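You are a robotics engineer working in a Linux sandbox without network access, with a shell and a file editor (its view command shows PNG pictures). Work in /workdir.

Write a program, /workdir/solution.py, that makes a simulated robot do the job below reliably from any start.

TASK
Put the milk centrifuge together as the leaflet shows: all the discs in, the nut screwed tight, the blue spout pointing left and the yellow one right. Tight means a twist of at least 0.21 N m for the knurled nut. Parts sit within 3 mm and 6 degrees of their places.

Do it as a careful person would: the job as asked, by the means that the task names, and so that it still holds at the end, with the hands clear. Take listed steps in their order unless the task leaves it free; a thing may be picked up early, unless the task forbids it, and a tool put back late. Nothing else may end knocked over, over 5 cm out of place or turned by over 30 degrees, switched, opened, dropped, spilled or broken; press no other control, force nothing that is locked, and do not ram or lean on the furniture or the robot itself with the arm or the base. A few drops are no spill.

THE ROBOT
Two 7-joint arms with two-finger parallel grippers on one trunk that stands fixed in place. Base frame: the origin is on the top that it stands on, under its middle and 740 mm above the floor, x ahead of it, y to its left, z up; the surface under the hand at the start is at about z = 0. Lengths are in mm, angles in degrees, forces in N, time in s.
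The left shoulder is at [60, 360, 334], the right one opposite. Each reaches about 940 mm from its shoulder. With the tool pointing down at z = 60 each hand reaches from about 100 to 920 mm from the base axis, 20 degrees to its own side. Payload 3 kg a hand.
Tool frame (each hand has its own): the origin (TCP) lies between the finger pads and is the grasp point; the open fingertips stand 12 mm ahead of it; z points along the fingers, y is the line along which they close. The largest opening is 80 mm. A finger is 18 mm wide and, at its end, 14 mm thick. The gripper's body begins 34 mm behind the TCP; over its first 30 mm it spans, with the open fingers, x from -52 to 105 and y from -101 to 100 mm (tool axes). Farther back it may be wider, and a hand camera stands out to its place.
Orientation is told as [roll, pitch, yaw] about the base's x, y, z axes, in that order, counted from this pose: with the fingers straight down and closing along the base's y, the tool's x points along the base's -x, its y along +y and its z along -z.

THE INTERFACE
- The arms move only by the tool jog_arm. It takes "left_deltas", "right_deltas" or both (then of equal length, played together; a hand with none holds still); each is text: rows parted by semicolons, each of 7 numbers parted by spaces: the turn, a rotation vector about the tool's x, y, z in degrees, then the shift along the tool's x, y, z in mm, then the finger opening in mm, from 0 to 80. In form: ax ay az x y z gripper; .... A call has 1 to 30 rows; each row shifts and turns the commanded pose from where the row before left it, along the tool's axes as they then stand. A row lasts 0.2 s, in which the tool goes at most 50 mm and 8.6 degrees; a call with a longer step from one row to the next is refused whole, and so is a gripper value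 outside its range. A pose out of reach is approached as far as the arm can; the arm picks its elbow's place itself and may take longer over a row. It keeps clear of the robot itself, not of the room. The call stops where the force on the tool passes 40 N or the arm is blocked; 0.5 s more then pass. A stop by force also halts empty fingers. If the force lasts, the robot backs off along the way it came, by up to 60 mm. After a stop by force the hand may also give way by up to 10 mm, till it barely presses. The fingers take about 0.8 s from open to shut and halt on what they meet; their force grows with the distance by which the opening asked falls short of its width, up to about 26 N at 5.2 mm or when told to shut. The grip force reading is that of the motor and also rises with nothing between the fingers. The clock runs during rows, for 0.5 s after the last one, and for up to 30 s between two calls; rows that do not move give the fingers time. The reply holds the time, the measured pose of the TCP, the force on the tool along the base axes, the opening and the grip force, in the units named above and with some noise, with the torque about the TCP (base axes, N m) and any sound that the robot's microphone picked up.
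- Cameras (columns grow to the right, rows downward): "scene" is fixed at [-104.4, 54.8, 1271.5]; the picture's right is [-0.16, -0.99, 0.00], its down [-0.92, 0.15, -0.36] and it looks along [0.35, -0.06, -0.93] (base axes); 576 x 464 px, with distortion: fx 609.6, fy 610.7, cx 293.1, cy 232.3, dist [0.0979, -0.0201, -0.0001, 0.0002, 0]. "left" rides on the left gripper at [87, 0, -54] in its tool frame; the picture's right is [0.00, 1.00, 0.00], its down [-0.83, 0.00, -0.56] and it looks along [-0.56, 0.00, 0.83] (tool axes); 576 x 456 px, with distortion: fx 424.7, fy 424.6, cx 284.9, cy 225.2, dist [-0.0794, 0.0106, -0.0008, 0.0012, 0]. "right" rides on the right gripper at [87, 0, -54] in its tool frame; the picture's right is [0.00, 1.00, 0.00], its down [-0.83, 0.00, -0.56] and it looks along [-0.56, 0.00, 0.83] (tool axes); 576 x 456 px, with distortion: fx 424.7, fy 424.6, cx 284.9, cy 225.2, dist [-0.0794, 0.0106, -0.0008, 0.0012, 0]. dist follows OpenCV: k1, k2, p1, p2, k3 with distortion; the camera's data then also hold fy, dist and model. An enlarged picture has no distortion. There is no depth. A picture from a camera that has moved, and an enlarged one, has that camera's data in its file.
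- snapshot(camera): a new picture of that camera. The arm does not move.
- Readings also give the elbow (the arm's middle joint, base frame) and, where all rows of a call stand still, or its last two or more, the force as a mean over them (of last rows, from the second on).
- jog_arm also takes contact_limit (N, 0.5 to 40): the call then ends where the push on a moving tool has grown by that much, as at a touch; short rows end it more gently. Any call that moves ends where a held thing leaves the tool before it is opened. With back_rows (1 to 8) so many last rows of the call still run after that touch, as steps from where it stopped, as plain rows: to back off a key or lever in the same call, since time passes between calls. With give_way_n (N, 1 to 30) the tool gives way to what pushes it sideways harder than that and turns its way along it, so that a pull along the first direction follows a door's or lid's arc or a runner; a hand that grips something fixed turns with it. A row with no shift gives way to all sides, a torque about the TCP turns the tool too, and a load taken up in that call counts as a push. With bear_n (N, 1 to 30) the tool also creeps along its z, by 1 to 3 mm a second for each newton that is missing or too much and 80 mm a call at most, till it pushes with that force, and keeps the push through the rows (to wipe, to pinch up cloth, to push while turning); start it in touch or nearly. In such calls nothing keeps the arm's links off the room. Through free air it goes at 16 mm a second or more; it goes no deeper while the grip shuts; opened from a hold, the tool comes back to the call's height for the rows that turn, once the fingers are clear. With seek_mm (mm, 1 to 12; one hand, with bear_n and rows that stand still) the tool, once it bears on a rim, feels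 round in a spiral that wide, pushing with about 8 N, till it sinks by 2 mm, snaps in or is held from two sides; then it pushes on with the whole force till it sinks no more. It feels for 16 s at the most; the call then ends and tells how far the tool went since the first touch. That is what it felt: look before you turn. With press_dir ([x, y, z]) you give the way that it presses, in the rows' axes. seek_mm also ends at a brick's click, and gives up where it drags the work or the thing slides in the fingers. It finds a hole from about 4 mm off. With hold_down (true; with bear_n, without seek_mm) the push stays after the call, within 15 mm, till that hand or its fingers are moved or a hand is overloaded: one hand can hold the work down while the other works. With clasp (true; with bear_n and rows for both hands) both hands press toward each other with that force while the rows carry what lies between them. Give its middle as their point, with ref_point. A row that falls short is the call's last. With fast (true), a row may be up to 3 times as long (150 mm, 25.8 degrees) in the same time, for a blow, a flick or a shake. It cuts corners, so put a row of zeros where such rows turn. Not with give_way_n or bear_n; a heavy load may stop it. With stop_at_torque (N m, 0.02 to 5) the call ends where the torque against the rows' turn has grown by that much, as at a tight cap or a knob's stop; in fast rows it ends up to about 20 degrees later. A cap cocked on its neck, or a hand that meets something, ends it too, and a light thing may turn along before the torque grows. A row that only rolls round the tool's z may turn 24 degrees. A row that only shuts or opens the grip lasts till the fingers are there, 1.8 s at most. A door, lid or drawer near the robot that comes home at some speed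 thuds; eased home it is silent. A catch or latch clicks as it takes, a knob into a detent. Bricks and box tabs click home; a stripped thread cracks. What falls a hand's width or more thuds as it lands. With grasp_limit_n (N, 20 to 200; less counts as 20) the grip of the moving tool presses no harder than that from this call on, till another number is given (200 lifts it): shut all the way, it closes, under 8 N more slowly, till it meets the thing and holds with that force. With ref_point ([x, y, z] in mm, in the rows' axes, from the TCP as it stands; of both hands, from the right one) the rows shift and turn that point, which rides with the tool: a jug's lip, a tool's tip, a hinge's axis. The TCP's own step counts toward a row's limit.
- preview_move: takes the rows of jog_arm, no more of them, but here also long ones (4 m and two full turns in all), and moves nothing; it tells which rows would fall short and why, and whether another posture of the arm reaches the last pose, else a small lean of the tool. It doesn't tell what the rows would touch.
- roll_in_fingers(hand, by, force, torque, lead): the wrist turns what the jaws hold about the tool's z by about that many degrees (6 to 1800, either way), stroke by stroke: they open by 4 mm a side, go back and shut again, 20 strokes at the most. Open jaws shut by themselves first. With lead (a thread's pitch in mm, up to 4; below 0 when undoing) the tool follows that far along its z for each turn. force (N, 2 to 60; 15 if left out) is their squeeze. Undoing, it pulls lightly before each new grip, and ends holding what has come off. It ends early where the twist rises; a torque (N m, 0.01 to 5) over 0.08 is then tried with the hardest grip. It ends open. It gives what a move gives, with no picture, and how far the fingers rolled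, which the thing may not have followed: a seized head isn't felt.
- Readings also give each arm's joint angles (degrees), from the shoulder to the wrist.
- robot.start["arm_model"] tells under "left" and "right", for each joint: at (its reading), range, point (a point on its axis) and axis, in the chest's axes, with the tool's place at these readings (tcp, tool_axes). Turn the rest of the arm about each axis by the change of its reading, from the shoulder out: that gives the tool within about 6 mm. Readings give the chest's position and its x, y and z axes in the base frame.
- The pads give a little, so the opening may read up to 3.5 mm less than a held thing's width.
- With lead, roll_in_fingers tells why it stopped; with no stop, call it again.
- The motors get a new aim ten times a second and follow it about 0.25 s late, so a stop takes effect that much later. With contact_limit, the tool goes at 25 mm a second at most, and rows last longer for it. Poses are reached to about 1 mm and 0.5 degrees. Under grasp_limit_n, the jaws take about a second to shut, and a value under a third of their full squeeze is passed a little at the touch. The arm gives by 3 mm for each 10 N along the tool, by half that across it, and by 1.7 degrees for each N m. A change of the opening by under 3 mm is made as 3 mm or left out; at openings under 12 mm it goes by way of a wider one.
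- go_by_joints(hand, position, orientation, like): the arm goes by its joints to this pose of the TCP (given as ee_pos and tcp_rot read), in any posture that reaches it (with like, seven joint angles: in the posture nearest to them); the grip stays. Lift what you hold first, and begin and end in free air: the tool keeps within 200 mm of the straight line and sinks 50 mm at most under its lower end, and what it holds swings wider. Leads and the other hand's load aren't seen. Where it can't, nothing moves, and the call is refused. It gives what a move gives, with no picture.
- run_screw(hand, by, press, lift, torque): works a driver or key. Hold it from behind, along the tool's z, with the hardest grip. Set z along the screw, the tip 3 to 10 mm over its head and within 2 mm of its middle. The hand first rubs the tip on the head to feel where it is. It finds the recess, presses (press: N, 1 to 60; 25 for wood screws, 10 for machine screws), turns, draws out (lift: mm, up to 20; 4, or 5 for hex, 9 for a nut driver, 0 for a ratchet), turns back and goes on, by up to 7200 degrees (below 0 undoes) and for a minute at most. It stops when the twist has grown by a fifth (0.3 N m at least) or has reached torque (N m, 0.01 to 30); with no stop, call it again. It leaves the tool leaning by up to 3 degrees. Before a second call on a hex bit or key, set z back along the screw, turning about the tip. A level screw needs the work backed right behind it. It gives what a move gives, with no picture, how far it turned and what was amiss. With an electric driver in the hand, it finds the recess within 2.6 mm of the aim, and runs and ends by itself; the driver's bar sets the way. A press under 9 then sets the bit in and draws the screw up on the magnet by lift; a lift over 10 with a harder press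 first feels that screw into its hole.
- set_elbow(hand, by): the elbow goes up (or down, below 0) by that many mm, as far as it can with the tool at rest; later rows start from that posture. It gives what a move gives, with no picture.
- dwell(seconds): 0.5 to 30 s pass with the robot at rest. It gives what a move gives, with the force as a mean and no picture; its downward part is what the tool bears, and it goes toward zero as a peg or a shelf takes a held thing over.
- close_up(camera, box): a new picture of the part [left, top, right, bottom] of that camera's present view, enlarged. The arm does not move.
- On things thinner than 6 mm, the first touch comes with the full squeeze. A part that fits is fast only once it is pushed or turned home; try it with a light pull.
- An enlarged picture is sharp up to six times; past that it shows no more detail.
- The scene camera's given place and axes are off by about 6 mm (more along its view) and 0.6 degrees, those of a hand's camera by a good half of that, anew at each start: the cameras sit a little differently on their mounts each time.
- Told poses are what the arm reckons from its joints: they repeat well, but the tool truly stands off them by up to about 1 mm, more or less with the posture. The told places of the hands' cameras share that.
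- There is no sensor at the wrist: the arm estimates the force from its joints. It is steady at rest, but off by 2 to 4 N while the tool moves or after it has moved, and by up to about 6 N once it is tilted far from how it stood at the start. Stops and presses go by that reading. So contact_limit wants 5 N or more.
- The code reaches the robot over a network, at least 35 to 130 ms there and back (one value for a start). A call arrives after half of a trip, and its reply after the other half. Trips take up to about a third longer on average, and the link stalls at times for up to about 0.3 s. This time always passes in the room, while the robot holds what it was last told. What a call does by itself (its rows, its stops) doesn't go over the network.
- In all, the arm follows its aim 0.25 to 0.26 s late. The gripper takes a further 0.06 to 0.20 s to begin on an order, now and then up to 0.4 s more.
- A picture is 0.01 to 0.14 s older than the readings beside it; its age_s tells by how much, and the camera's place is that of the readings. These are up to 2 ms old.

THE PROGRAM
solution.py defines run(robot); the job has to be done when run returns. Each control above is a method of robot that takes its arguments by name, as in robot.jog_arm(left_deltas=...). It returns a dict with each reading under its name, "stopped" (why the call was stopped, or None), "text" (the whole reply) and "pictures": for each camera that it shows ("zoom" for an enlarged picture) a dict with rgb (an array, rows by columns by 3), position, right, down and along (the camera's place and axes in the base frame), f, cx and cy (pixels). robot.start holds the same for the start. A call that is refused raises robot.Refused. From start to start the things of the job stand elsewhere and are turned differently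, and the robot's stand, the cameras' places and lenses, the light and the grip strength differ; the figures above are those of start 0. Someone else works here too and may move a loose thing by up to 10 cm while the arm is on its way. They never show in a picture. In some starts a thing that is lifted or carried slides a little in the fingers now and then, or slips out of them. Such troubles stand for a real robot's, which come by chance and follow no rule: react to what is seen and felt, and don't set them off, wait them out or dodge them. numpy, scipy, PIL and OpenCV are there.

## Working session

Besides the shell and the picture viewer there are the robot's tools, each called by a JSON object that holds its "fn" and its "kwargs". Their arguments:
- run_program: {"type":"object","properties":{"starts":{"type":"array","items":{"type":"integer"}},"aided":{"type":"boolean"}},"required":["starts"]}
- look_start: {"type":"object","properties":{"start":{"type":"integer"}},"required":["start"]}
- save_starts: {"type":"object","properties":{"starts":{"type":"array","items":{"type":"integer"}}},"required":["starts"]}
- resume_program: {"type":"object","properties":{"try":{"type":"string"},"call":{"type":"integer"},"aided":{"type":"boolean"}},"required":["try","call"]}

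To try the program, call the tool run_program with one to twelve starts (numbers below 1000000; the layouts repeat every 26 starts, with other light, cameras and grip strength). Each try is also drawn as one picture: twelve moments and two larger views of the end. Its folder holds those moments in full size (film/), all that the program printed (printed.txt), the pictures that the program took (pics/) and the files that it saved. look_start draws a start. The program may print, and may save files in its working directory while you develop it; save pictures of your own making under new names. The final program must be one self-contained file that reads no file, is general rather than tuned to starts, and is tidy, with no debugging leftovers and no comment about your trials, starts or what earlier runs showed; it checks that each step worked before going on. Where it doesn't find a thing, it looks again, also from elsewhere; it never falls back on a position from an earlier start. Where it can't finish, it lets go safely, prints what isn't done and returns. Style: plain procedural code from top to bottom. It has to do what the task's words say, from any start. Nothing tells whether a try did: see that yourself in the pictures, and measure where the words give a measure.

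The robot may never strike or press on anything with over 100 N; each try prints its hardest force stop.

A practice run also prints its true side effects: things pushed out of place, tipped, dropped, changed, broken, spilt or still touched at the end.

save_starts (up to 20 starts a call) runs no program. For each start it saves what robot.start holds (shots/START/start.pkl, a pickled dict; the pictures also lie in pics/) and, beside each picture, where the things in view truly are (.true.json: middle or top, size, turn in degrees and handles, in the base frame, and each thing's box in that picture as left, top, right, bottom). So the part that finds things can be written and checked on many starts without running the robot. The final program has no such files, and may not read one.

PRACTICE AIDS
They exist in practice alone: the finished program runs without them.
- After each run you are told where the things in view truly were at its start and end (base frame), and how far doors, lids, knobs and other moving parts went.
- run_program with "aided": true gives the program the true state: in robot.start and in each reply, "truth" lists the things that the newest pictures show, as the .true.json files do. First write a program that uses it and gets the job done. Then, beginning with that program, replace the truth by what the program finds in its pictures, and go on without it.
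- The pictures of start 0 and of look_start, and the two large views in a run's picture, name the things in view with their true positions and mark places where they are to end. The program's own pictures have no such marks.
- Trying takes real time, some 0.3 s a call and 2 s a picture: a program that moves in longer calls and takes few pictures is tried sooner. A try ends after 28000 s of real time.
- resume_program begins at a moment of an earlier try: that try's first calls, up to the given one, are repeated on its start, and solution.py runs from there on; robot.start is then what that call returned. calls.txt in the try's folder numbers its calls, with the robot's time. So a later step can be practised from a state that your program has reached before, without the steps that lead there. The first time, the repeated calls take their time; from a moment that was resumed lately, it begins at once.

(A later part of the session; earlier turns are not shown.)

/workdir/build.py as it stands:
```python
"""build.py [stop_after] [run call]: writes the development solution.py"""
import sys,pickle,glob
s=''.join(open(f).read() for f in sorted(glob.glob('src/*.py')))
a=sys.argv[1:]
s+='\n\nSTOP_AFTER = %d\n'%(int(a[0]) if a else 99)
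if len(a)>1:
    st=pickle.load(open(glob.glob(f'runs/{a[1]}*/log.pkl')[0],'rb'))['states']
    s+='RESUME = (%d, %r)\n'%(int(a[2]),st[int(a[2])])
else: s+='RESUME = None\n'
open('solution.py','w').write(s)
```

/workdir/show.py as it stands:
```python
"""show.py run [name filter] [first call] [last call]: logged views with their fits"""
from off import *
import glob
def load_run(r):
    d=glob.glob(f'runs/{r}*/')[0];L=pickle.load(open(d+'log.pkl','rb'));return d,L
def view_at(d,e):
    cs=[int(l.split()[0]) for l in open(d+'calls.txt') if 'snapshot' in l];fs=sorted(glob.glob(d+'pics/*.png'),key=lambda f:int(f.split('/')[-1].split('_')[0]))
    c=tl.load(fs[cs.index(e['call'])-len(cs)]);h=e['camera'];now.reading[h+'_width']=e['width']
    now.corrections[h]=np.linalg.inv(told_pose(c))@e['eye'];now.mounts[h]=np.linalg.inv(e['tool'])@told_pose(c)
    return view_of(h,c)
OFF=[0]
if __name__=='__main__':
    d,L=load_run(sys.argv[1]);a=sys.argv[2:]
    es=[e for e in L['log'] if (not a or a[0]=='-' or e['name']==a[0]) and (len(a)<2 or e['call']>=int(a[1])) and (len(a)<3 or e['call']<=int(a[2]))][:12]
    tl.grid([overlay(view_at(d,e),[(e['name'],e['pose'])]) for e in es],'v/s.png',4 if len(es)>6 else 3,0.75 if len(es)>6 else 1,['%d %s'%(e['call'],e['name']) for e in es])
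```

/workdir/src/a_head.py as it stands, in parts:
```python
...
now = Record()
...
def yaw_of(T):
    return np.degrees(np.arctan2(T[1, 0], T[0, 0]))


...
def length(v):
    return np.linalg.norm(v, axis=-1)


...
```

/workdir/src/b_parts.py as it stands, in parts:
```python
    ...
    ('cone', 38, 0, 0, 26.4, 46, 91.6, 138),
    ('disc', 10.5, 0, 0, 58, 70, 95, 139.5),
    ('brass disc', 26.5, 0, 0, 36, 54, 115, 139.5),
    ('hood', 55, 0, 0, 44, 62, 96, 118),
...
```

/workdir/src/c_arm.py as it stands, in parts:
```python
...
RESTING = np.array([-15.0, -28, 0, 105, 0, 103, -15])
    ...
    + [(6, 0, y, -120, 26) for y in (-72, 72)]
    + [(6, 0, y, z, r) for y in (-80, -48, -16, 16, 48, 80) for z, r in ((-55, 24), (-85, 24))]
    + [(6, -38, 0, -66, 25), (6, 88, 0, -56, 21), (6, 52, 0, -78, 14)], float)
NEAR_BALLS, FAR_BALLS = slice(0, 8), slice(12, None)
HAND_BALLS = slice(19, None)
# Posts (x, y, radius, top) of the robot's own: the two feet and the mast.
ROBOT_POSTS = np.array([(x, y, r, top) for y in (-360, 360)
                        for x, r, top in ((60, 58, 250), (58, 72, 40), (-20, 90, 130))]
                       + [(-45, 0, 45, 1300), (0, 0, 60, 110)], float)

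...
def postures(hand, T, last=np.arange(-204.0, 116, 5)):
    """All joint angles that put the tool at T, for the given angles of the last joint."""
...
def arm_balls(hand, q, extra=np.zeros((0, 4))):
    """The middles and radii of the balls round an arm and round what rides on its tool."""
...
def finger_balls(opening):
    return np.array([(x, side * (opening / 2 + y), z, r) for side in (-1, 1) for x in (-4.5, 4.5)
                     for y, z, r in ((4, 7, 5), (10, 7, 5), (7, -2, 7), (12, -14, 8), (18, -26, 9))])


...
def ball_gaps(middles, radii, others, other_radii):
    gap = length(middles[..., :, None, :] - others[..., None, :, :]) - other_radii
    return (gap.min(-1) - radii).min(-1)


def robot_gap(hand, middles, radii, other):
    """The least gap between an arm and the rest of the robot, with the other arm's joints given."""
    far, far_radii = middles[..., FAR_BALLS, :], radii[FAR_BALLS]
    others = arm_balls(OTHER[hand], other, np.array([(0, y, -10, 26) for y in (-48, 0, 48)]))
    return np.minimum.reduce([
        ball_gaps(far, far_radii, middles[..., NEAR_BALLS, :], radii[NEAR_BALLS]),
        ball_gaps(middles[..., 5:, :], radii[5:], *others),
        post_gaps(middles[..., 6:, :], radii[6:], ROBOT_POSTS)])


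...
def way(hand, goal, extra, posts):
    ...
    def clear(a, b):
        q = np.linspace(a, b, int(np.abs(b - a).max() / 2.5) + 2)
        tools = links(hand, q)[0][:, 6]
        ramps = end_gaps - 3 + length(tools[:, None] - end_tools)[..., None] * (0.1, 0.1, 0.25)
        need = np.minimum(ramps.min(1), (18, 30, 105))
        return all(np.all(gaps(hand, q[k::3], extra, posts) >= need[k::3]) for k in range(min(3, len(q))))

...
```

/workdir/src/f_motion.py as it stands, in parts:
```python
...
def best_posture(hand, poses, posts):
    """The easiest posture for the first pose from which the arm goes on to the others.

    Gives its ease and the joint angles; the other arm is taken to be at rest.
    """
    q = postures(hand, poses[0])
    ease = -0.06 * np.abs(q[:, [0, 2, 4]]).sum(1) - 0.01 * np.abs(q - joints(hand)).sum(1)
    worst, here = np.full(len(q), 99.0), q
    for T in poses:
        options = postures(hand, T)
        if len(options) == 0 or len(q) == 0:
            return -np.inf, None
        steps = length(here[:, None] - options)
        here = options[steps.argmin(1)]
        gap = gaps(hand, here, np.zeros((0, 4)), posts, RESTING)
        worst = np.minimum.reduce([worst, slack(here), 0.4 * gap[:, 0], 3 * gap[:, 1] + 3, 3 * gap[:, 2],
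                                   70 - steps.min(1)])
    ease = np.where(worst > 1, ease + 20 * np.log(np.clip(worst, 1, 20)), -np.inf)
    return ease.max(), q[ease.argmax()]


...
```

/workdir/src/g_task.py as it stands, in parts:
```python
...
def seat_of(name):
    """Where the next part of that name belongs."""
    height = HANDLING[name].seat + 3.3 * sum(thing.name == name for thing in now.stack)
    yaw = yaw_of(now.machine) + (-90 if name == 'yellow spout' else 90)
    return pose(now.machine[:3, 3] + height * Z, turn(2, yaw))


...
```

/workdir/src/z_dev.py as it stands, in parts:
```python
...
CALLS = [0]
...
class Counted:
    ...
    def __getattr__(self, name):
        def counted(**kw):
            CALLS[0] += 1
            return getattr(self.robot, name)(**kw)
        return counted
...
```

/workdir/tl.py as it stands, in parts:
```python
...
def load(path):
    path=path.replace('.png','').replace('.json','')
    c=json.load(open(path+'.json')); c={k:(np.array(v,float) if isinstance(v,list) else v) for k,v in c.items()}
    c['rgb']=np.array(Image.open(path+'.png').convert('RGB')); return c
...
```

View /workdir/v/a.png

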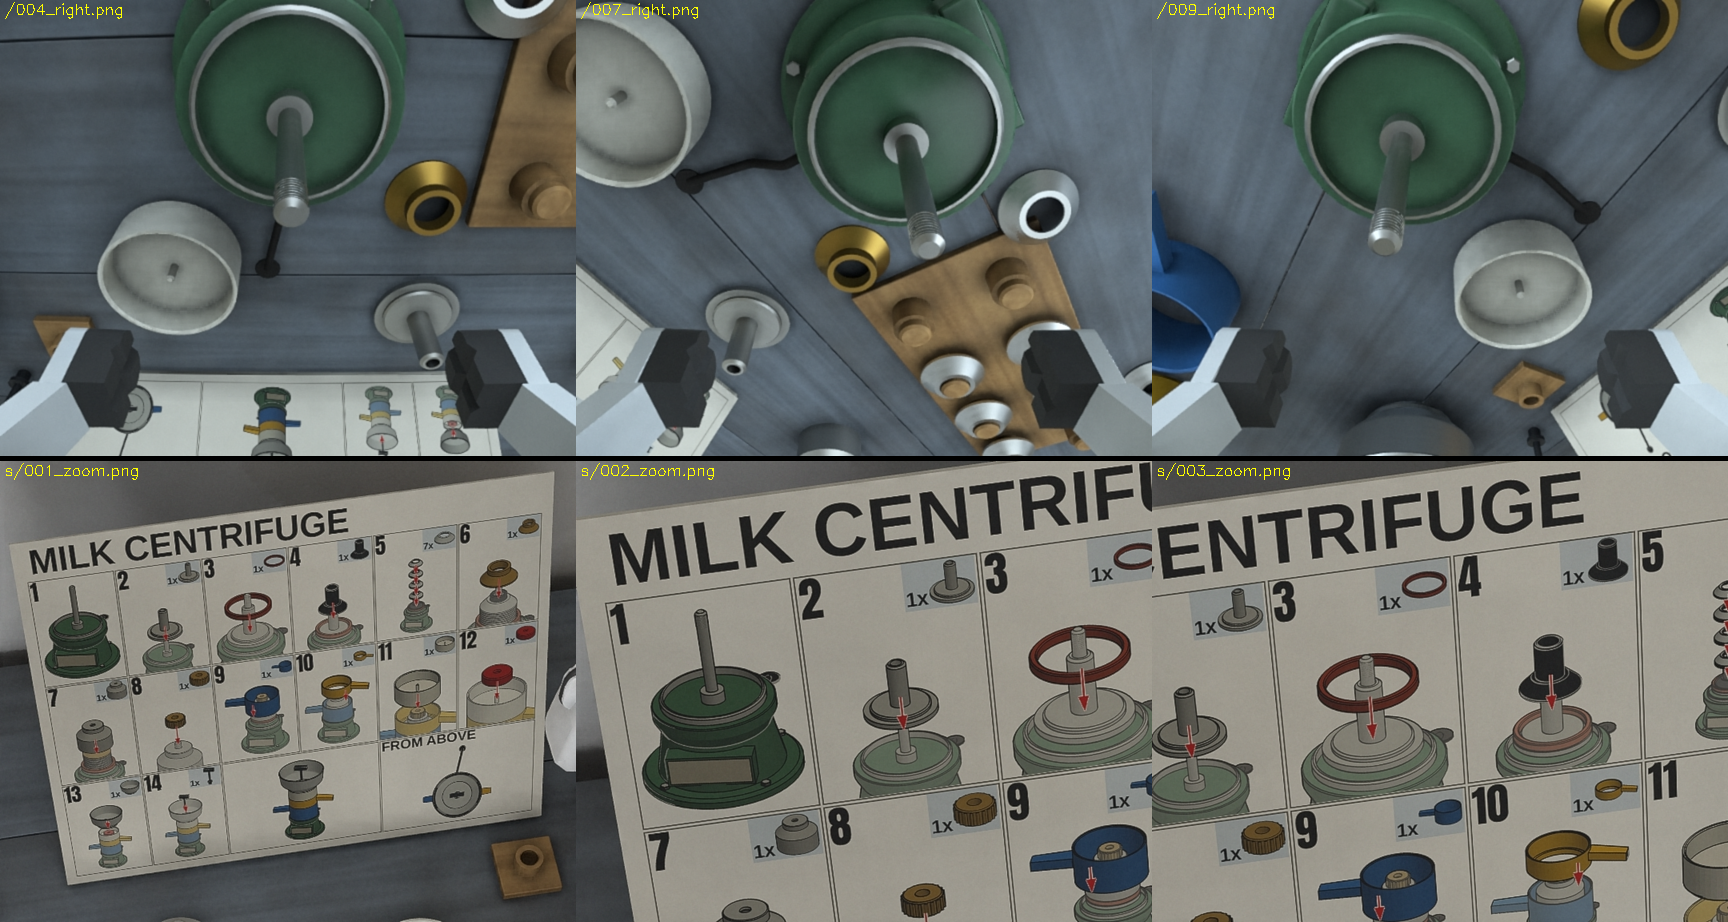

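```bash
cd /workdir; python3 - <<'E'
import re
s=open('src/c_arm.py').read()
s=s.replace("""    + [(6, 0, y, z, r) for y in (-80, -48, -16, 16, 48, 80) for z, r in ((-55, 24), (-85, 24))]
    + [(6, -38, 0, -66, 25), (6, 88, 0, -56, 21), (6, 52, 0, -78, 14)], float)""",
"""    + [(6, 0, y, z, 23) for y in (-80, -48, -16, 16, 48, 80) for z in (-55, -85)]
    + [(6, -34, y, z, 18) for y in (-12, 12) for z in (-55, -80)]
    + [(6, 88, y, -56, 19) for y in (-6, 6)] + [(6, 52, 0, -78, 14)], float)""")
s=s.replace("""# Posts (x, y, radius, top) of the robot's own: the two feet and the mast.
ROBOT_POSTS = np.array([(x, y, r, top) for y in (-360, 360)
                        for x, r, top in ((60, 58, 250), (58, 72, 40), (-20, 90, 130))]
                       + [(-45, 0, 45, 1300), (0, 0, 60, 110)], float)""",
"""# Posts (x, y, radius, top) of which the robot keeps clear: its two feet and its mast.
ROBOT_POSTS = np.array([(x, y, r, top) for y in (-360, 360)
                        for x, r, top in ((60, 88, 250), (60, 104, 160), (-20, 110, 140))]
                       + [(-45, 0, 60, 1300), (0, 0, 75, 120)], float)""")
s=s.replace("""        ball_gaps(far, far_radii, middles[..., NEAR_BALLS, :], radii[NEAR_BALLS]),
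        ball_gaps(middles[..., 5:, :], radii[5:], *others),""","""        ball_gaps(far, far_radii, middles[..., NEAR_BALLS, :], radii[NEAR_BALLS]) - 14,
        ball_gaps(middles[..., 5:, :], radii[5:], *others) - 14,""")
open('src/c_arm.py','w').write(s)
E
cat > t12.py <<'E'
from off import *
now.limits=np.array([[-164,164],[-99,99],[-164,164],[6,174],[-164,164],[-33,179],[-209,119]],float)
O=pickle.load(open('runs/012_start0/oracle.pkl','rb'))
R=[]
for hand,T,ok,t in O:
    q=postures(hand,T,np.arange(-208.,119,3))
    if not len(q): R.append((ok,-99));continue
    m,r=arm_balls(hand,q,finger_balls(66))
    g=robot_gap(hand,m,r,RESTING)
    R.append((ok,g.max()))
R=np.array(R,float)
print(len(R),R[:,0].sum())
for th in range(-6,12,2): print(th,'missed',((R[:,0]>0)&(R[:,1]<=th)).sum(),'false',((R[:,0]==0)&(R[:,1]>th)).sum())
for (hand,T,ok,t),(_,g) in zip(O,R):
    if not ok and g>2: print(hand,np.hypot(T[0,3]-60,T[1,3]-360).round(),np.degrees(np.arctan2(T[1,3]-360,T[0,3]-60)).round(),T[2,3],round(yaw_of(T)),round(g,1),t[-130:])
E
python3 t12.py | head -60
```

```text
1032 570.0
-6 missed 8 false 193
-4 missed 15 false 150
-2 missed 28 false 86
0 missed 66 false 42
2 missed 109 false 9
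4 missed 205 false 0
6 missed 240 false 0
8 missed 270 false 0
10 missed 270 false 0
left 194.0 -30.0 11.0 -150 4.0 ; no clear posture reaches the last pose from here; it does with the tool turned by [-14.0, 4.0, 0.0] degrees about the base axes)
left 194.0 -30.0 11.0 -90 4.0 s; no clear posture reaches the last pose from here; it does with the tool turned by [0.0, 15.0, 0.0] degrees about the base axes)
right 194.0 -30.0 11.0 90 4.0 s; no clear posture reaches the last pose from here; it does with the tool turned by [0.0, 15.0, 0.0] degrees about the base axes)
left 194.0 5.0 11.0 -55 4.0 ; no clear posture reaches the last pose from here; it does with the tool turned by [-15.0, 3.0, 0.0] degrees about the base axes)
left 194.0 -60.0 11.0 180 4.0  no clear posture reaches the last pose from here; it does with the tool turned by [-11.0, 11.0, 0.0] degrees about the base axes)
left 214.0 -30.0 60.0 150 3.1 ; no clear posture reaches the last pose from here; it does with the tool turned by [-13.0, 7.0, 0.0] degrees about the base axes)
left 194.0 -30.0 60.0 -90 4.0 s; no clear posture reaches the last pose from here; it does with the tool turned by [0.0, 15.0, 0.0] degrees about the base axes)
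right 194.0 -30.0 60.0 90 4.0 s; no clear posture reaches the last pose from here; it does with the tool turned by [0.0, 15.0, 0.0] degrees about the base axes)
left 194.0 -60.0 60.0 180 4.0  no clear posture reaches the last pose from here; it does with the tool turned by [-11.0, 11.0, 0.0] degrees about the base axes)
```

```bash
cd /workdir; python3 - <<'E'
s=open('src/c_arm.py').read()
s=s.replace("ramps = end_gaps - 3 + length(tools[:, None] - end_tools)[..., None] * (0.1, 0.1, 0.25)","ramps = end_gaps - (1, 3, 3) + length(tools[:, None] - end_tools)[..., None] * (0.03, 0.1, 0.25)")
s=s.replace("need = np.minimum(ramps.min(1), (18, 30, 105))","need = np.minimum(ramps.min(1), (8, 30, 105))")
open('src/c_arm.py','w').write(s)
s=open('src/f_motion.py').read()
s=s.replace("0.4 * gap[:, 0], 3 * gap[:, 1] + 3","gap[:, 0] - 2.5, 3 * gap[:, 1] + 3")
open('src/f_motion.py','w').write(s)
s=open('src/b_parts.py').read()
s=s.replace("('disc', 10.5, 0, 0, 58, 70, 95, 139.5)","('disc', 10.5, 0, 0, 58, 70, 95.2, 139.5)").replace("36, 54, 115, 139.5","36, 54, 119.5, 139.5")
open('src/b_parts.py','w').write(s)
s=open('src/g_task.py').read()
s=s.replace("3.3 * sum(","3.5 * sum(")
open('src/g_task.py','w').write(s)
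E
python3 build.py 11 011 244
```

```text
(no output)
```

{"fn": "resume_program", "kwargs": {"try": "011_start0", "call": 244}}

```text
start 0: the program ran to its end; ended at 413 s after 74 calls; force stops 0; side effects: none; picture: runs/013_start0/film.png
truly, at the start (base frame, mm): bowl base middle [509.0, 10.0, 28.0], turned 114.0 degrees; rubber ring middle [609.0, 452.0, 4.0], turned 42.0 degrees; feed cone middle [534.0, 328.0, 24.0], turned -1.0 degrees; cone disc middle [215.0, 288.0, 7.0], turned 165.0 degrees; cone disc middle [299.0, 231.0, 25.0], turned -90.0 degrees; cone disc middle [299.0, 149.0, 25.0], turned -90.0 degrees; cone disc middle [259.0, 22.0, 11.0], turned 141.0 degrees; cone disc middle [381.0, 313.0, 25.0], turned -90.0 degrees; cone disc middle [381.0, 231.0, 25.0], turned -90.0 degrees; cone disc middle [381.0, 149.0, 25.0], turned -90.0 degrees; brass top disc middle [397.0, -3.0, 11.0], turned -42.0 degrees; bowl hood middle [558.0, 218.0, 26.0], turned -132.0 degrees; skim milk spout middle [207.0, -313.0, 26.0], turned -69.0 degrees; cream spout middle [205.0, -540.0, 19.0], turned -143.0 degrees; float chamber middle [445.0, -184.0, 21.0], turned -143.0 degrees; red float middle [616.0, -504.0, 8.0], turned 138.0 degrees
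truly, at the end (base frame, mm): bowl base middle [310.0, -100.0, 110.0], turned 90.0 degrees; rubber ring middle [310.0, -100.0, 92.0], turned -2.0 degrees; feed cone middle [310.0, -101.0, 116.0], turned -61.0 degrees; cone disc middle [310.0, -102.0, 119.0], turned 75.0 degrees; cone disc middle [310.0, -100.0, 102.0], turned -151.0 degrees; cone disc middle [310.0, -101.0, 105.0], turned -150.0 degrees; cone disc middle [310.0, -101.0, 123.0], turned 167.0 degrees; cone disc middle [310.0, -101.0, 109.0], turned -152.0 degrees; cone disc middle [310.0, -101.0, 112.0], turned -157.0 degrees; cone disc middle [310.0, -101.0, 116.0], turned -120.0 degrees; brass top disc middle [311.0, -101.0, 131.0], turned -73.0 degrees; bowl hood middle [558.0, 218.0, 26.0], turned -132.0 degrees; skim milk spout middle [207.0, -313.0, 26.0], turned -69.0 degrees; cream spout middle [205.0, -540.0, 19.0], turned -143.0 degrees; float chamber middle [445.0, -184.0, 21.0], turned -143.0 degrees; red float middle [616.0, -504.0, 8.0], turned 138.0 degrees
244|318 ===== disc
244|318 pick disc right [ 46.6  47.2  34.   97.4 -33.5  46.9 -99. ] 9.93 -2.79
249|328 measured disc [214.8 287.7  -0.9] [ 0.3  0.5 -0.5] tilt 0.08 0.55
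251|329 measured disc [214.6 288.1  -0.6] [-0.2  0.4  0.2] tilt 0.16 0.57
255|334 down False [0.1 0.2 2.7] [-0.5, -2.1, 6.0]
256|335 shut 56.90 25.30 [-0.7, -1.5, 9.9]
259|339 in hand disc [ 0.6 -1.   0.2] [ 0.3 -0.2  0. ] 0.61 56.90
259|339 place disc [-14.1 -41.6  66.  158.1  48.7  53.8 -94. ] 43.37
261|343 in hand disc [-0.  0. -0.] [-0.2  0.  -0. ] 0.47 56.90
264|345 in hand disc [-0.  -0.   0.1] [ 0.  -0.1  0. ] 0.52 56.90
265|349 lowered False [ 0.1 -0.1  0.3] end 113.63 [0.3, 0.7, 1.1]
266|349 in hand disc [-0.  0. -0.] [-0.   0.5  0. ] 0.42 56.90
270|353 seated disc [ -0.5  -0.5 112.1] 0.16 -90.00 0.51
270|353 ===== disc
270|353 pick disc left [ 47.3   8.9  11.1 154.1 -24.   21.5 -24. ] 94.98 9.58
275|362 measured disc [259.   21.9   3.5] [0.  0.5 0.5] tilt 8.86 0.58
277|364 measured disc [259.   22.2   3.6] [0.1 0.3 0.1] tilt 9.09 0.59
280|367 down True [0.2 0.2 2.5] [-1.7, 0.1, 0.8]
281|369 shut 56.60 26.50 [-1.9, -0.4, 0.2]
284|372 in hand disc [ 0.6 -0.4  0.1] [ 0.1 -0.2  0. ] 0.52 56.60
284|372 place disc [ 61.1   6.7   0.3 131.3   0.4  42.4 -14. ] 55.16
287|375 in hand disc [ 0. -0. -0.] [-0.  0.  0.] 0.49 56.60
289|376 in hand disc [ 0. -0. -0.] [ 0.1 -0.   0. ] 0.52 56.60
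290|380 lowered False [-0.2 -0.3 -0.2] end 113.99 [-1.3, 0.9, 6.1]
291|380 in hand disc [-0.2  0.   0. ] [0.2 0.5 0. ] 0.44 56.60
295|385 seated disc [  0.2  -1.  115.8] 0.32 30.00 0.53
295|385 ===== brass disc
295|385 pick brass disc left [ 40.1  17.4   6.6 137.9  -5.1  25.2 -39. ] 99.49 21.60
298|390 measured brass disc [396.7  -4.   -1.4] [-0.1 -0.1  0. ] tilt 0.12 0.61
300|391 measured brass disc [396.7  -3.7  -1.2] [-0.1  0.3  0.1] tilt 0.18 0.63
303|394 down False [-0.2 -0.4  0.5] [-0.5, 0.6, 0.6]
304|396 shut 34.30 25.40 [-0.7, 0.0, 0.7]
307|399 in hand brass disc [ 0.7 -0.8  0.1] [ 0.4 -0.1 -0. ] 0.60 34.30
307|399 place brass disc [ 27.    6.4  34.8 130.6  -5.9  44.4 -54. ] 54.93
310|404 in hand brass disc [ 0. -0. -0.] [-0.1 -0.2 -0. ] 0.56 34.30
312|405 in hand brass disc [-0.  0.  0.] [ 0.1 -0.2 -0. ] 0.58 34.30
313|408 lowered False [ 0.5  0.1 -1.1] end 116.50 [-1.8, 0.9, 3.9]
314|408 in hand brass disc [ 0. -0.  0.] [ 0.  -0.1 -0. ] 0.50 34.30
318|413 seated brass disc [  0.7  -1.  118.3] 0.16 -30.00 0.60
```

```bash
cd /workdir; python3 build.py 99 013 318
```

```text
(no output)
```

{"fn": "resume_program", "kwargs": {"try": "013_start0", "call": 318}}

```text
start 0: the program ran to its end; ended at 813 s after 207 calls; force stops 0; side effects: none; picture: runs/014_start0/film.png
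truly, at the start (base frame, mm): bowl base middle [509.0, 10.0, 28.0], turned 114.0 degrees; rubber ring middle [609.0, 452.0, 4.0], turned 42.0 degrees; feed cone middle [534.0, 328.0, 24.0], turned -1.0 degrees; cone disc middle [215.0, 288.0, 7.0], turned 165.0 degrees; cone disc middle [299.0, 231.0, 25.0], turned -90.0 degrees; cone disc middle [299.0, 149.0, 25.0], turned -90.0 degrees; cone disc middle [259.0, 22.0, 11.0], turned 141.0 degrees; cone disc middle [381.0, 313.0, 25.0], turned -90.0 degrees; cone disc middle [381.0, 231.0, 25.0], turned -90.0 degrees; cone disc middle [381.0, 149.0, 25.0], turned -90.0 degrees; brass top disc middle [397.0, -3.0, 11.0], turned -42.0 degrees; bowl hood middle [558.0, 218.0, 26.0], turned -132.0 degrees; skim milk spout middle [207.0, -313.0, 26.0], turned -69.0 degrees; cream spout middle [205.0, -540.0, 19.0], turned -143.0 degrees; float chamber middle [445.0, -184.0, 21.0], turned -143.0 degrees; red float middle [616.0, -504.0, 8.0], turned 138.0 degrees
truly, at the end (base frame, mm): bowl base middle [310.0, -100.0, 110.0], turned 90.0 degrees; rubber ring middle [310.0, -100.0, 92.0], turned -2.0 degrees; bowl hood middle [310.0, -100.0, 122.0], turned 168.0 degrees; skim milk spout middle [311.0, -72.0, 98.0], turned -93.0 degrees; cream spout middle [308.0, -128.0, 137.0], turned -90.0 degrees; milk bowl middle [307.0, -98.0, 222.0], turned -81.0 degrees; tap plug middle [303.0, -73.0, 234.0], turned 82.0 degrees; knurled nut middle [310.0, -100.0, 155.0], turned -52.0 degrees
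0.2] [-0.8 -1.4  0. ] 0.41 2.30
449|729 seated chamber [ -1.2  -0.7 148.6] 0.30 0.00 0.37
449|729 ===== float
449|729 pick float right [ -15.6   27.2    1.   121.8   -0.8   31.  -119. ] 95.88 40.92
453|736 measured float [ 616.2 -504.9   -2.2] [ 0.2 -0.3 -2.2] tilt 0.00 0.48
455|736 measured float [ 616.1 -504.6   -2.9] [-0.1  0.3 -0.6] tilt 0.00 0.34
461|742 down False [-0.5 -0.6 -0. ] [0.2, -0.8, 1.4]
462|744 shut 49.10 26.10 [0.3, -0.8, 1.5]
465|747 in hand float [-1.7 -0.1 -1.4] [ 0.3  2.6 -0. ] 0.38 49.10
465|747 place float [  45.5  -22.6    0.6  157.9    0.    47.2 -179. ] 47.40
468|751 in hand float [ 0.1 -0.  -0.1] [-0.2  0.1  0. ] 0.39 49.10
470|752 in hand float [-0.2 -0.   0.2] [ 0.4 -0.2  0. ] 0.39 49.10
471|754 lowered True [0.1 0.4 8.5] end 167.00 [1.1, 0.7, 0.9]
472|754 in hand float [ 0.9  0.1 -0.6] [-1.1 -2.8  0. ] 0.28 49.10
476|759 seated float [ -0.   -0.7 166.3] 0.34 120.00 0.43
476|759 ===== tank
476|759 pick tank right [  4.6  14.2 -11.9 131.4   2.4  44.6 -99. ] 100.51 24.65
479|764 measured tank [ 476.7 -426.8   -0.8] [ 0.6 -0.5 -0.8] tilt 0.00 0.38
481|765 measured tank [ 477.1 -427.5   -0.6] [ 0.5 -0.7  0.2] tilt 0.00 0.31
484|769 down False [-0.  -0.   0.4] [0.7, -0.2, 0.2]
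485|770 shut 2.00 25.90 [0.5, -0.2, -0.1]
488|773 in hand tank [ 4.6 -1.8  2.3] [-2.5 -2.  -0. ] 0.42 2.00
488|773 place tank [ 36.  -16.2   2.2 140.6   4.   62.8 -54. ] 55.88
492|779 in hand tank [-0.3 -0.3 -2.4] [0.7 1.5 0. ] 0.37 2.00
495|781 in hand tank [ 0.  -0.  -0.1] [ 0.  0. -0.] 0.40 2.00
496|783 lowered False [ 0.1  0.5 -3.2] end 186.00 [1.2, 0.0, -0.7]
497|783 in hand tank [ 0.1 -0.  -0.1] [-0.1 -0.   0. ] 0.40 2.00
501|787 seated tank [ -2.3   0.9 185.3] 0.15 0.00 0.41
501|787 ===== tap
501|787 pick tap right [  7.2  16.   -8.  128.5   3.8  35.6 -64. ] 100.54 28.94
504|790 measured tap [ 603.9 -369.8    0. ] [-0.3 -0.9  0. ] tilt 0.00 0.43
506|791 measured tap [ 604.  -369.1   -0.3] [ 0.1  0.7 -0.3] tilt 0.00 0.44
509|794 down False [-0.1 -0.2 -0.3] [2.0, -0.4, 0.6]
510|796 shut 13.30 25.90 [1.0, -0.4, 0.1]
513|799 in hand tap [-1.7 -0.8  1.1] [-0.4 -0.7  0.1] 0.38 13.30
513|799 place tap [  0.2 -44.7  41.7 150.6  29.3  68.9 -69. ] 52.97
516|803 in hand tap [-0.  -0.1  1.7] [-0.1 -0.6 -1.2] 0.48 13.30
518|804 in hand tap [-1.3  0.2 -0.3] [0.2 1.4 1. ] 0.51 13.30
519|806 lowered True [ 0.8 -0.9  4.1] end 198.00 [-0.1, -1.4, 0.7]
520|806 in hand tap [-0.  -0.1 -0. ] [-0.1  0.   0.3] 0.57 13.30
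524|811 seated tap [ -1.2   0.4 200.1] 0.45 96.91 0.32
```

```bash
cd /workdir; cut -c1-900 runs/014_start0/printed.txt | head -90
```

```text
318|413 ===== hood
318|413 pick hood left [ 16.2  15.5  -0.2 134.1   0.1  30.4 -59. ] 101.65 81.81
320|416 measured hood [558.  216.9  -0.7] [ 0.7 -0.  -0.7] tilt 0.00 0.54
322|417 measured hood [557.7 217.1  -0.7] [-0.2  0.2 -0. ] tilt 0.00 0.54
325|420 down False [-0.2 -0.3  0.6] [-1.3, -0.2, -0.3]
326|422 shut 43.70 26.40 [-1.3, 0.0, -0.3]
329|425 in hand hood [ 0.5 -1.   0.1] [ 0.  -0.3  0. ] 0.61 43.70
329|425 place hood [  3.    4.9  59.1 129.3  -5.9  48.5 -69. ] 54.63
332|428 in hand hood [-0. -0.  0.] [-0.1 -0.  -0. ] 0.61 43.70
335|430 in hand hood [-0. -0.  0.] [-0.  0. -0.] 0.59 43.70
337|439 lowered True [-0.2  0.4 -0.9] end 93.00 [-0.8, 1.7, -0.8]
338|439 in hand hood [ 0.   0.  -0.1] [ 0.1  0.2 -0. ] 0.52 43.70
342|443 seated hood [-0.2 -0.9 95. ] 0.29 -60.00 0.49
342|443 ===== nut
342|443 pick nut right [-20.1  20.9  -2.3 134.3   1.9  24.8 -99. ] 93.78 33.69
346|450 measured nut [ 534.  -557.2   -0.2] [-0.   0.4 -0.2] tilt 0.00 0.32
348|452 measured nut [ 534.3 -557.5    0. ] [ 0.2 -0.3  0.2] tilt 0.00 0.36
351|455 down False [ 0.7 -0.1 -0.1] [0.6, 0.3, 0.7]
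352|457 shut 28.90 25.90 [0.7, 0.3, 0.8]
355|460 in hand nut [-2.3 -1.6  1.2] [-0.3 -1.2 -0. ] 0.49 28.90
355|460 place nut [-14.3 -42.8  66.2 158.2  48.6  54.4 -94. ] 43.26
359|464 in hand nut [-0.4  0.1  0.3] [ 0.3 -0.1 -0. ] 0.51 28.90
361|466 in hand nut [ 1.9 -0.  -1.3] [-0.1  0.9 -0. ] 0.54 28.90
362|468 lowered True [ 1.4 -0.4  9.9] end 154 [5.1, -1.3, 0.0]
363|468 in hand nut [-2.8  0.   2.3] [ 0.7 -1.1  0. ] 0.47 29.20
364|532 , 0.12, 0.0]
left_width: 51.9
left_grip_force: 0.1
left_joint angles: [-15.0, -27.9, 0.0, 104.8, 0.1, 103.2, -15.0]
left_elbow: [-13.0, 341.0, 652.0]
right_ee_pos: [310.0, -99.6, 166.4]
right_tcp_rot: [-0.5, -0.3, -95.8]
right_force: [-0.4, -0.6, 0.4]
right_mean force: [-0.26, -0.76, 0.38]
right_ft_torque: [0.02, 0.08, 0.05]
right_width: 44.9
right_grip_force: 0.1
right_joint angles: [-5.0, -22.3, 57.4, 160.8, 32.6, 36.8, 118.7]
right_elbow: [-12.1, -283.8, 643.0]
chest position: [0.2, 0.2, 334.0]
chest axes: [[1.0, 0.0, 0.0], [0.0, 1.0, 0.0], [0.0, 0.0, 1.0]]
fingers rolled: 1100.0
strokes: 7 [310.  -99.6 166.4]
365|596 7, 0.14, 0.03]
left_width: 51.9
left_grip_force: 0.0
left_joint angles: [-15.0, -27.9, -0.1, 104.9, 0.1, 103.2, -15.0]
left_elbow: [-13.0, 341.0, 652.0]
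right_ee_pos: [310.1, -99.4, 162.1]
right_tcp_rot: [-0.4, -0.1, -96.1]
right_force: [0.7, -0.2, 1.7]
right_mean force: [0.76, -0.24, 1.63]
right_ft_torque: [0.18, 0.08, 0.11]
right_width: 45.2
right_grip_force: 0.0
right_joint angles: [-6.4, -21.8, 59.1, 161.0, 33.6, 35.8, 118.4]
right_elbow: [-10.0, -281.1, 643.0]
chest position: [0.2, 0.2, 334.0]
chest axes: [[1.0, 0.0, 0.0], [0.0, 1.0, 0.0], [0.0, 0.0, 1.0]]
fingers rolled: 900.0
strokes: 6 [310.1 -99.4 162.1]
366|628 t_joint angles: [-15.0, -27.9, -0.1, 104.8, 0.1, 103.2, -14.9]
left_elbow: [-13.0, 341.0, 652.0]
right_ee_pos: [310.0, -99.6, 161.7]
right_tcp_rot: [0.0, 0.5, -36.3]
right_force: [0.6, -0.3, 1.2]
right_mean force: [0.79, -0.54, 1.24]
right_ft_torque: [0.03, 0.11, 0.17]
right_width: 44.5
right_grip_force: 0.1
right_joint angles: [6.7, -16.9, 44.1, 162.1, 23.1, 32.3, 65.9]
right_elbow: [19.0, -306.9, 653.8]
chest position: [0.2, 0.2, 334.0]
chest axes: [[1.0, 0.0, 0.0], [0.0, 1.0, 0.0], [0.0, 0.0, 1.0]]
fingers rolled: 134.0
strokes: 4
stopped: the twist at the wrist rose to the torque asked for [310.  -99.6 161.7]
370|632 seated nut [ -0.7   0.4 148.6] 0.67 30.00 0.30
370|632 ===== blue spout
370|632 pick blue spout left [ 28.7  59.4  60.   92.5 -56.7  63.1 -99. ] 82.27 99
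374|641 measured blue spout [ 216.4 -339.7   -1.7] [-0.9  0.4 -1.7] tilt 0.00 0.38
376|642 measured blue spout [ 216.5 -339.2   -1.5] [0.1 0.5 0.2] tilt 0.00 0.32
380|646 down False [-0.5  0.4  0.1] [-0.9, 0.1, -0.2]
381|648 shut 3.10 25.80 [-0.8, -0.1, -0.2]
384|651 in hand blue spout [-0.4 -1.5  0.4] [-0.7 -0.9  0.5] 0.51 3.10
384|651 place blue spout [ -29.8    7.9   87.2  132.3  -12.    47.2 -159. ] 48.96
386|654 in hand blue spout [-0.   0.1  0.1] [ 0.1 -0.1  0. ] 0.52 3.10
388|656 in hand blue spout [ 0.1 -0.2 -0.6] [ 0.1 -0.2 -0.2] 0.30 3.10
389|657 lowered False [ 0.9  0.6 19. ] end 90.44 [-1.0, 1.5, -0.5]
390|657 in hand blue spout [-0.3  0.4  0.9] [0.2 0.4 0.4] 0.32 3.10
```

View /workdir/runs/014_start0/film.png

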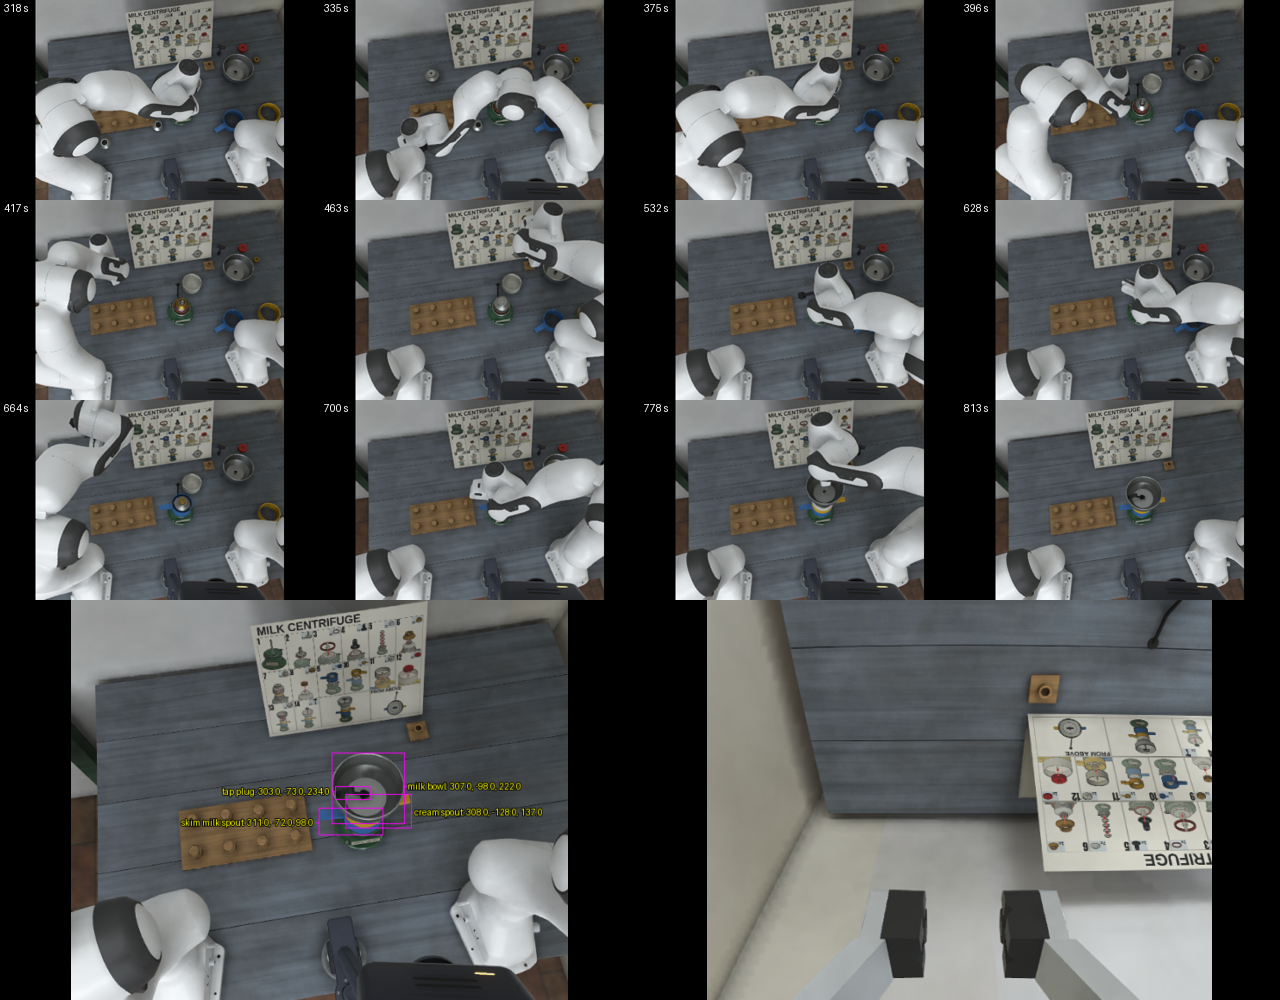

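```bash
cd /workdir; cut -c1-200 runs/014_start0/printed.txt | sed -n 91,118p; ls runs/014_start0/ runs/014_start0/film; rm -f v/s.png; python3 show.py 014 - 480 530
```

```text
394|661 seated blue spout [-0.2 -0.4 69.4] 0.52 88.54 0.44
394|661 ===== yellow spout
394|661 pick yellow spout right [  11.9   12.4  -54.3  152.1 -153.3  -22.8    1. ] 70.48 99
400|674 measured yellow spout [ 227.2 -523.1   -1.5] [-0.6  0.4 -1.5] tilt 0.00 0.38
402|676 measured yellow spout [ 227.4 -523.4   -1.4] [ 0.2 -0.2  0.1] tilt 0.00 0.33
405|679 down False [ 0.8 -0.  -0.3] [0.5, -0.3, 0.8]
406|681 shut 2.70 25.80 [-0.5, -0.5, 0.3]
409|684 in hand yellow spout [ 0.  -1.9 -1.8] [ 0.5  0.3 -0. ] 0.38 2.70
409|684 place yellow spout [  38.8  -15.3   10.8  153.3    4.4   42.3 -119. ] 50.38
411|687 refused right [   5.7    8.4  -62.9  144.4 -148.1  -23.6  -24.5] [  26.    -7.4  -43.9  143.5 -104.6    1.9  -26.8]
416|695 in hand yellow spout [ 0.   0.  -0.1] [ 0.1 -0.  -0.1] 0.38 2.70
419|698 in hand yellow spout [-0.4  0.2  2.2] [0.1 1.6 0.7] 0.30 2.70
420|700 lowered False [ 0.3  0.2 -1.7] end 116.00 [-0.7, -0.8, 2.7]
421|700 in hand yellow spout [ 0.6 -1.  -0.5] [-0.8 -3.5 -0.8] 0.27 2.70
425|704 seated yellow spout [ -1.   -0.7 116. ] 1.00 -89.70 0.35
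425|704 ===== chamber
425|704 pick chamber right [ 22.2  12.1   2.6 143.3  -1.3  24.6 -94. ] 101.46 51.78
428|708 measured chamber [ 444.9 -183.9   -1.1] [-0.3  0.6 -1.1] tilt 0.00 0.42
430|710 measured chamber [ 444.8 -183.9   -1.1] [-0.2 -0.   0. ] tilt 0.00 0.33
433|713 down False [ 0.5  0.1 -0.5] [-0.3, -1.5, 1.6]
434|715 shut 2.30 25.90 [-0.4, -1.4, 1.6]
437|718 in hand chamber [ 1.4 -1.7 -0.1] [ 0.3 -0.7  0. ] 0.41 2.30
437|718 place chamber [ 31.1 -15.6  14.1 152.5   4.4  43.  -79. ] 55.78
441|722 in hand chamber [ 0.5 -0.3  0.1] [-0.6 -1.3  0. ] 0.41 2.30
443|723 in hand chamber [-0.4  0.2 -0.2] [0.7 1.3 0. ] 0.47 2.30
444|725 lowered False [-0.3  0.  -2. ] end 149.00 [0.9, -0.6, 2.2]
445|725 in hand chamber [ 0.5 -0.2  0.2] [-0.8 -1.4  0. ] 0.41 2.30
449|729 seated chamber [ -1.2  -0.7 148.6] 0.30 0.00 0.37
runs/014_start0/:
calls.txt
film
film.png
log.pkl
pics
printed.txt
solution.py

runs/014_start0/film:
00_318s.png
01_335s.png
02_375s.png
03_396s.png
04_417s.png
05_463s.png
06_532s.png
07_628s.png
08_664s.png
09_700s.png
10_778s.png
11_813s.pngTraceback (most recent call last):
  File "/workdir/show.py", line 15, in <module>
    tl.grid([overlay(view_at(d,e),[(e['name'],e['pose'])]) for e in es],'v/s.png',4 if len(es)>6 else 3,0.75 if len(es)>6 else 1,['%d %s'%(e['call'],e['name']) for e in es])
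                     ~~~~~~~^^^^^
  File "/workdir/show.py", line 8, in view_at
    c=tl.load(fs[cs.index(e['call'])-len(cs)]);h=e['camera'];now.reading[h+'_width']=e['width']
                 ~~~~~~~~^^^^^^^^^^^
ValueError: 481 is not in list
```

View /workdir/v/s.png

```text
The path /workdir/v/s.png does not exist. Please provide a valid path.
```

```bash
cd /workdir; sed -n '360,372p;474,484p' runs/014_start0/calls.txt | cut -c1-150; ls runs/014_start0/pics | grep png | tail -20 | tr '\n' ' '; wc -l runs/014_start0/calls.txt
```

```text
360 465.5 s jog_arm
361 465.6 s snapshot
362 467.5 s jog_arm
363 467.5 s snapshot
364 532.5 s roll_in_fingers
365 595.8 s roll_in_fingers
366 628.1 s roll_in_fingers
367 629.5 s jog_arm
368 631.3 s jog_arm
369 632.3 s jog_arm
370 632.4 s snapshot
371 635.9 s go_by_joints
372 637.9 s go_by_joints
474 758.8 s jog_arm
475 758.9 s snapshot
476 762.9 s go_by_joints
477 764.0 s go_by_joints
478 764.0 s snapshot
479 765.1 s jog_arm
480 765.1 s snapshot
481 766.0 s jog_arm
482 767.5 s jog_arm
483 768.9 s jog_arm
484 770.3 s jog_arm
505_right.png 516_right.png 519_right.png 521_right.png 523_right.png 527_right.png 530_right.png 532_right.png 539_right.png 544_right.png 547_right.png 549_right.png 553_right.png 556_right.png 558_right.png 565_right.png 568_right.png 570_right.png 572_right.png 576_right.png 524 runs/014_start0/calls.txt
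```

```bash
cd /workdir; python3 - <<'E'
s=open('src/z_dev.py').read()
s=s.replace("""            CALLS[0] += 1
            return getattr(self.robot, name)(**kw)""","""            reply = getattr(self.robot, name)(**kw)
            CALLS[0] += 1
            return reply""")
open('src/z_dev.py','w').write(s)
import pickle
L=pickle.load(open('runs/014_start0/log.pkl','rb'))
for e in L['log']:
    if e['call']>411: e['call']-=1
st={}
for k,v in L['states'].items(): st[k-(k>411)]=v
L['states']=st
pickle.dump(L,open('runs/014_start0/log.pkl','wb'));print(st.keys())
E
rm -f v/s.png; python3 show.py 014 - 480 530
```

```text
dict_keys([318, 342, 370, 394, 424, 448, 475, 500])
```

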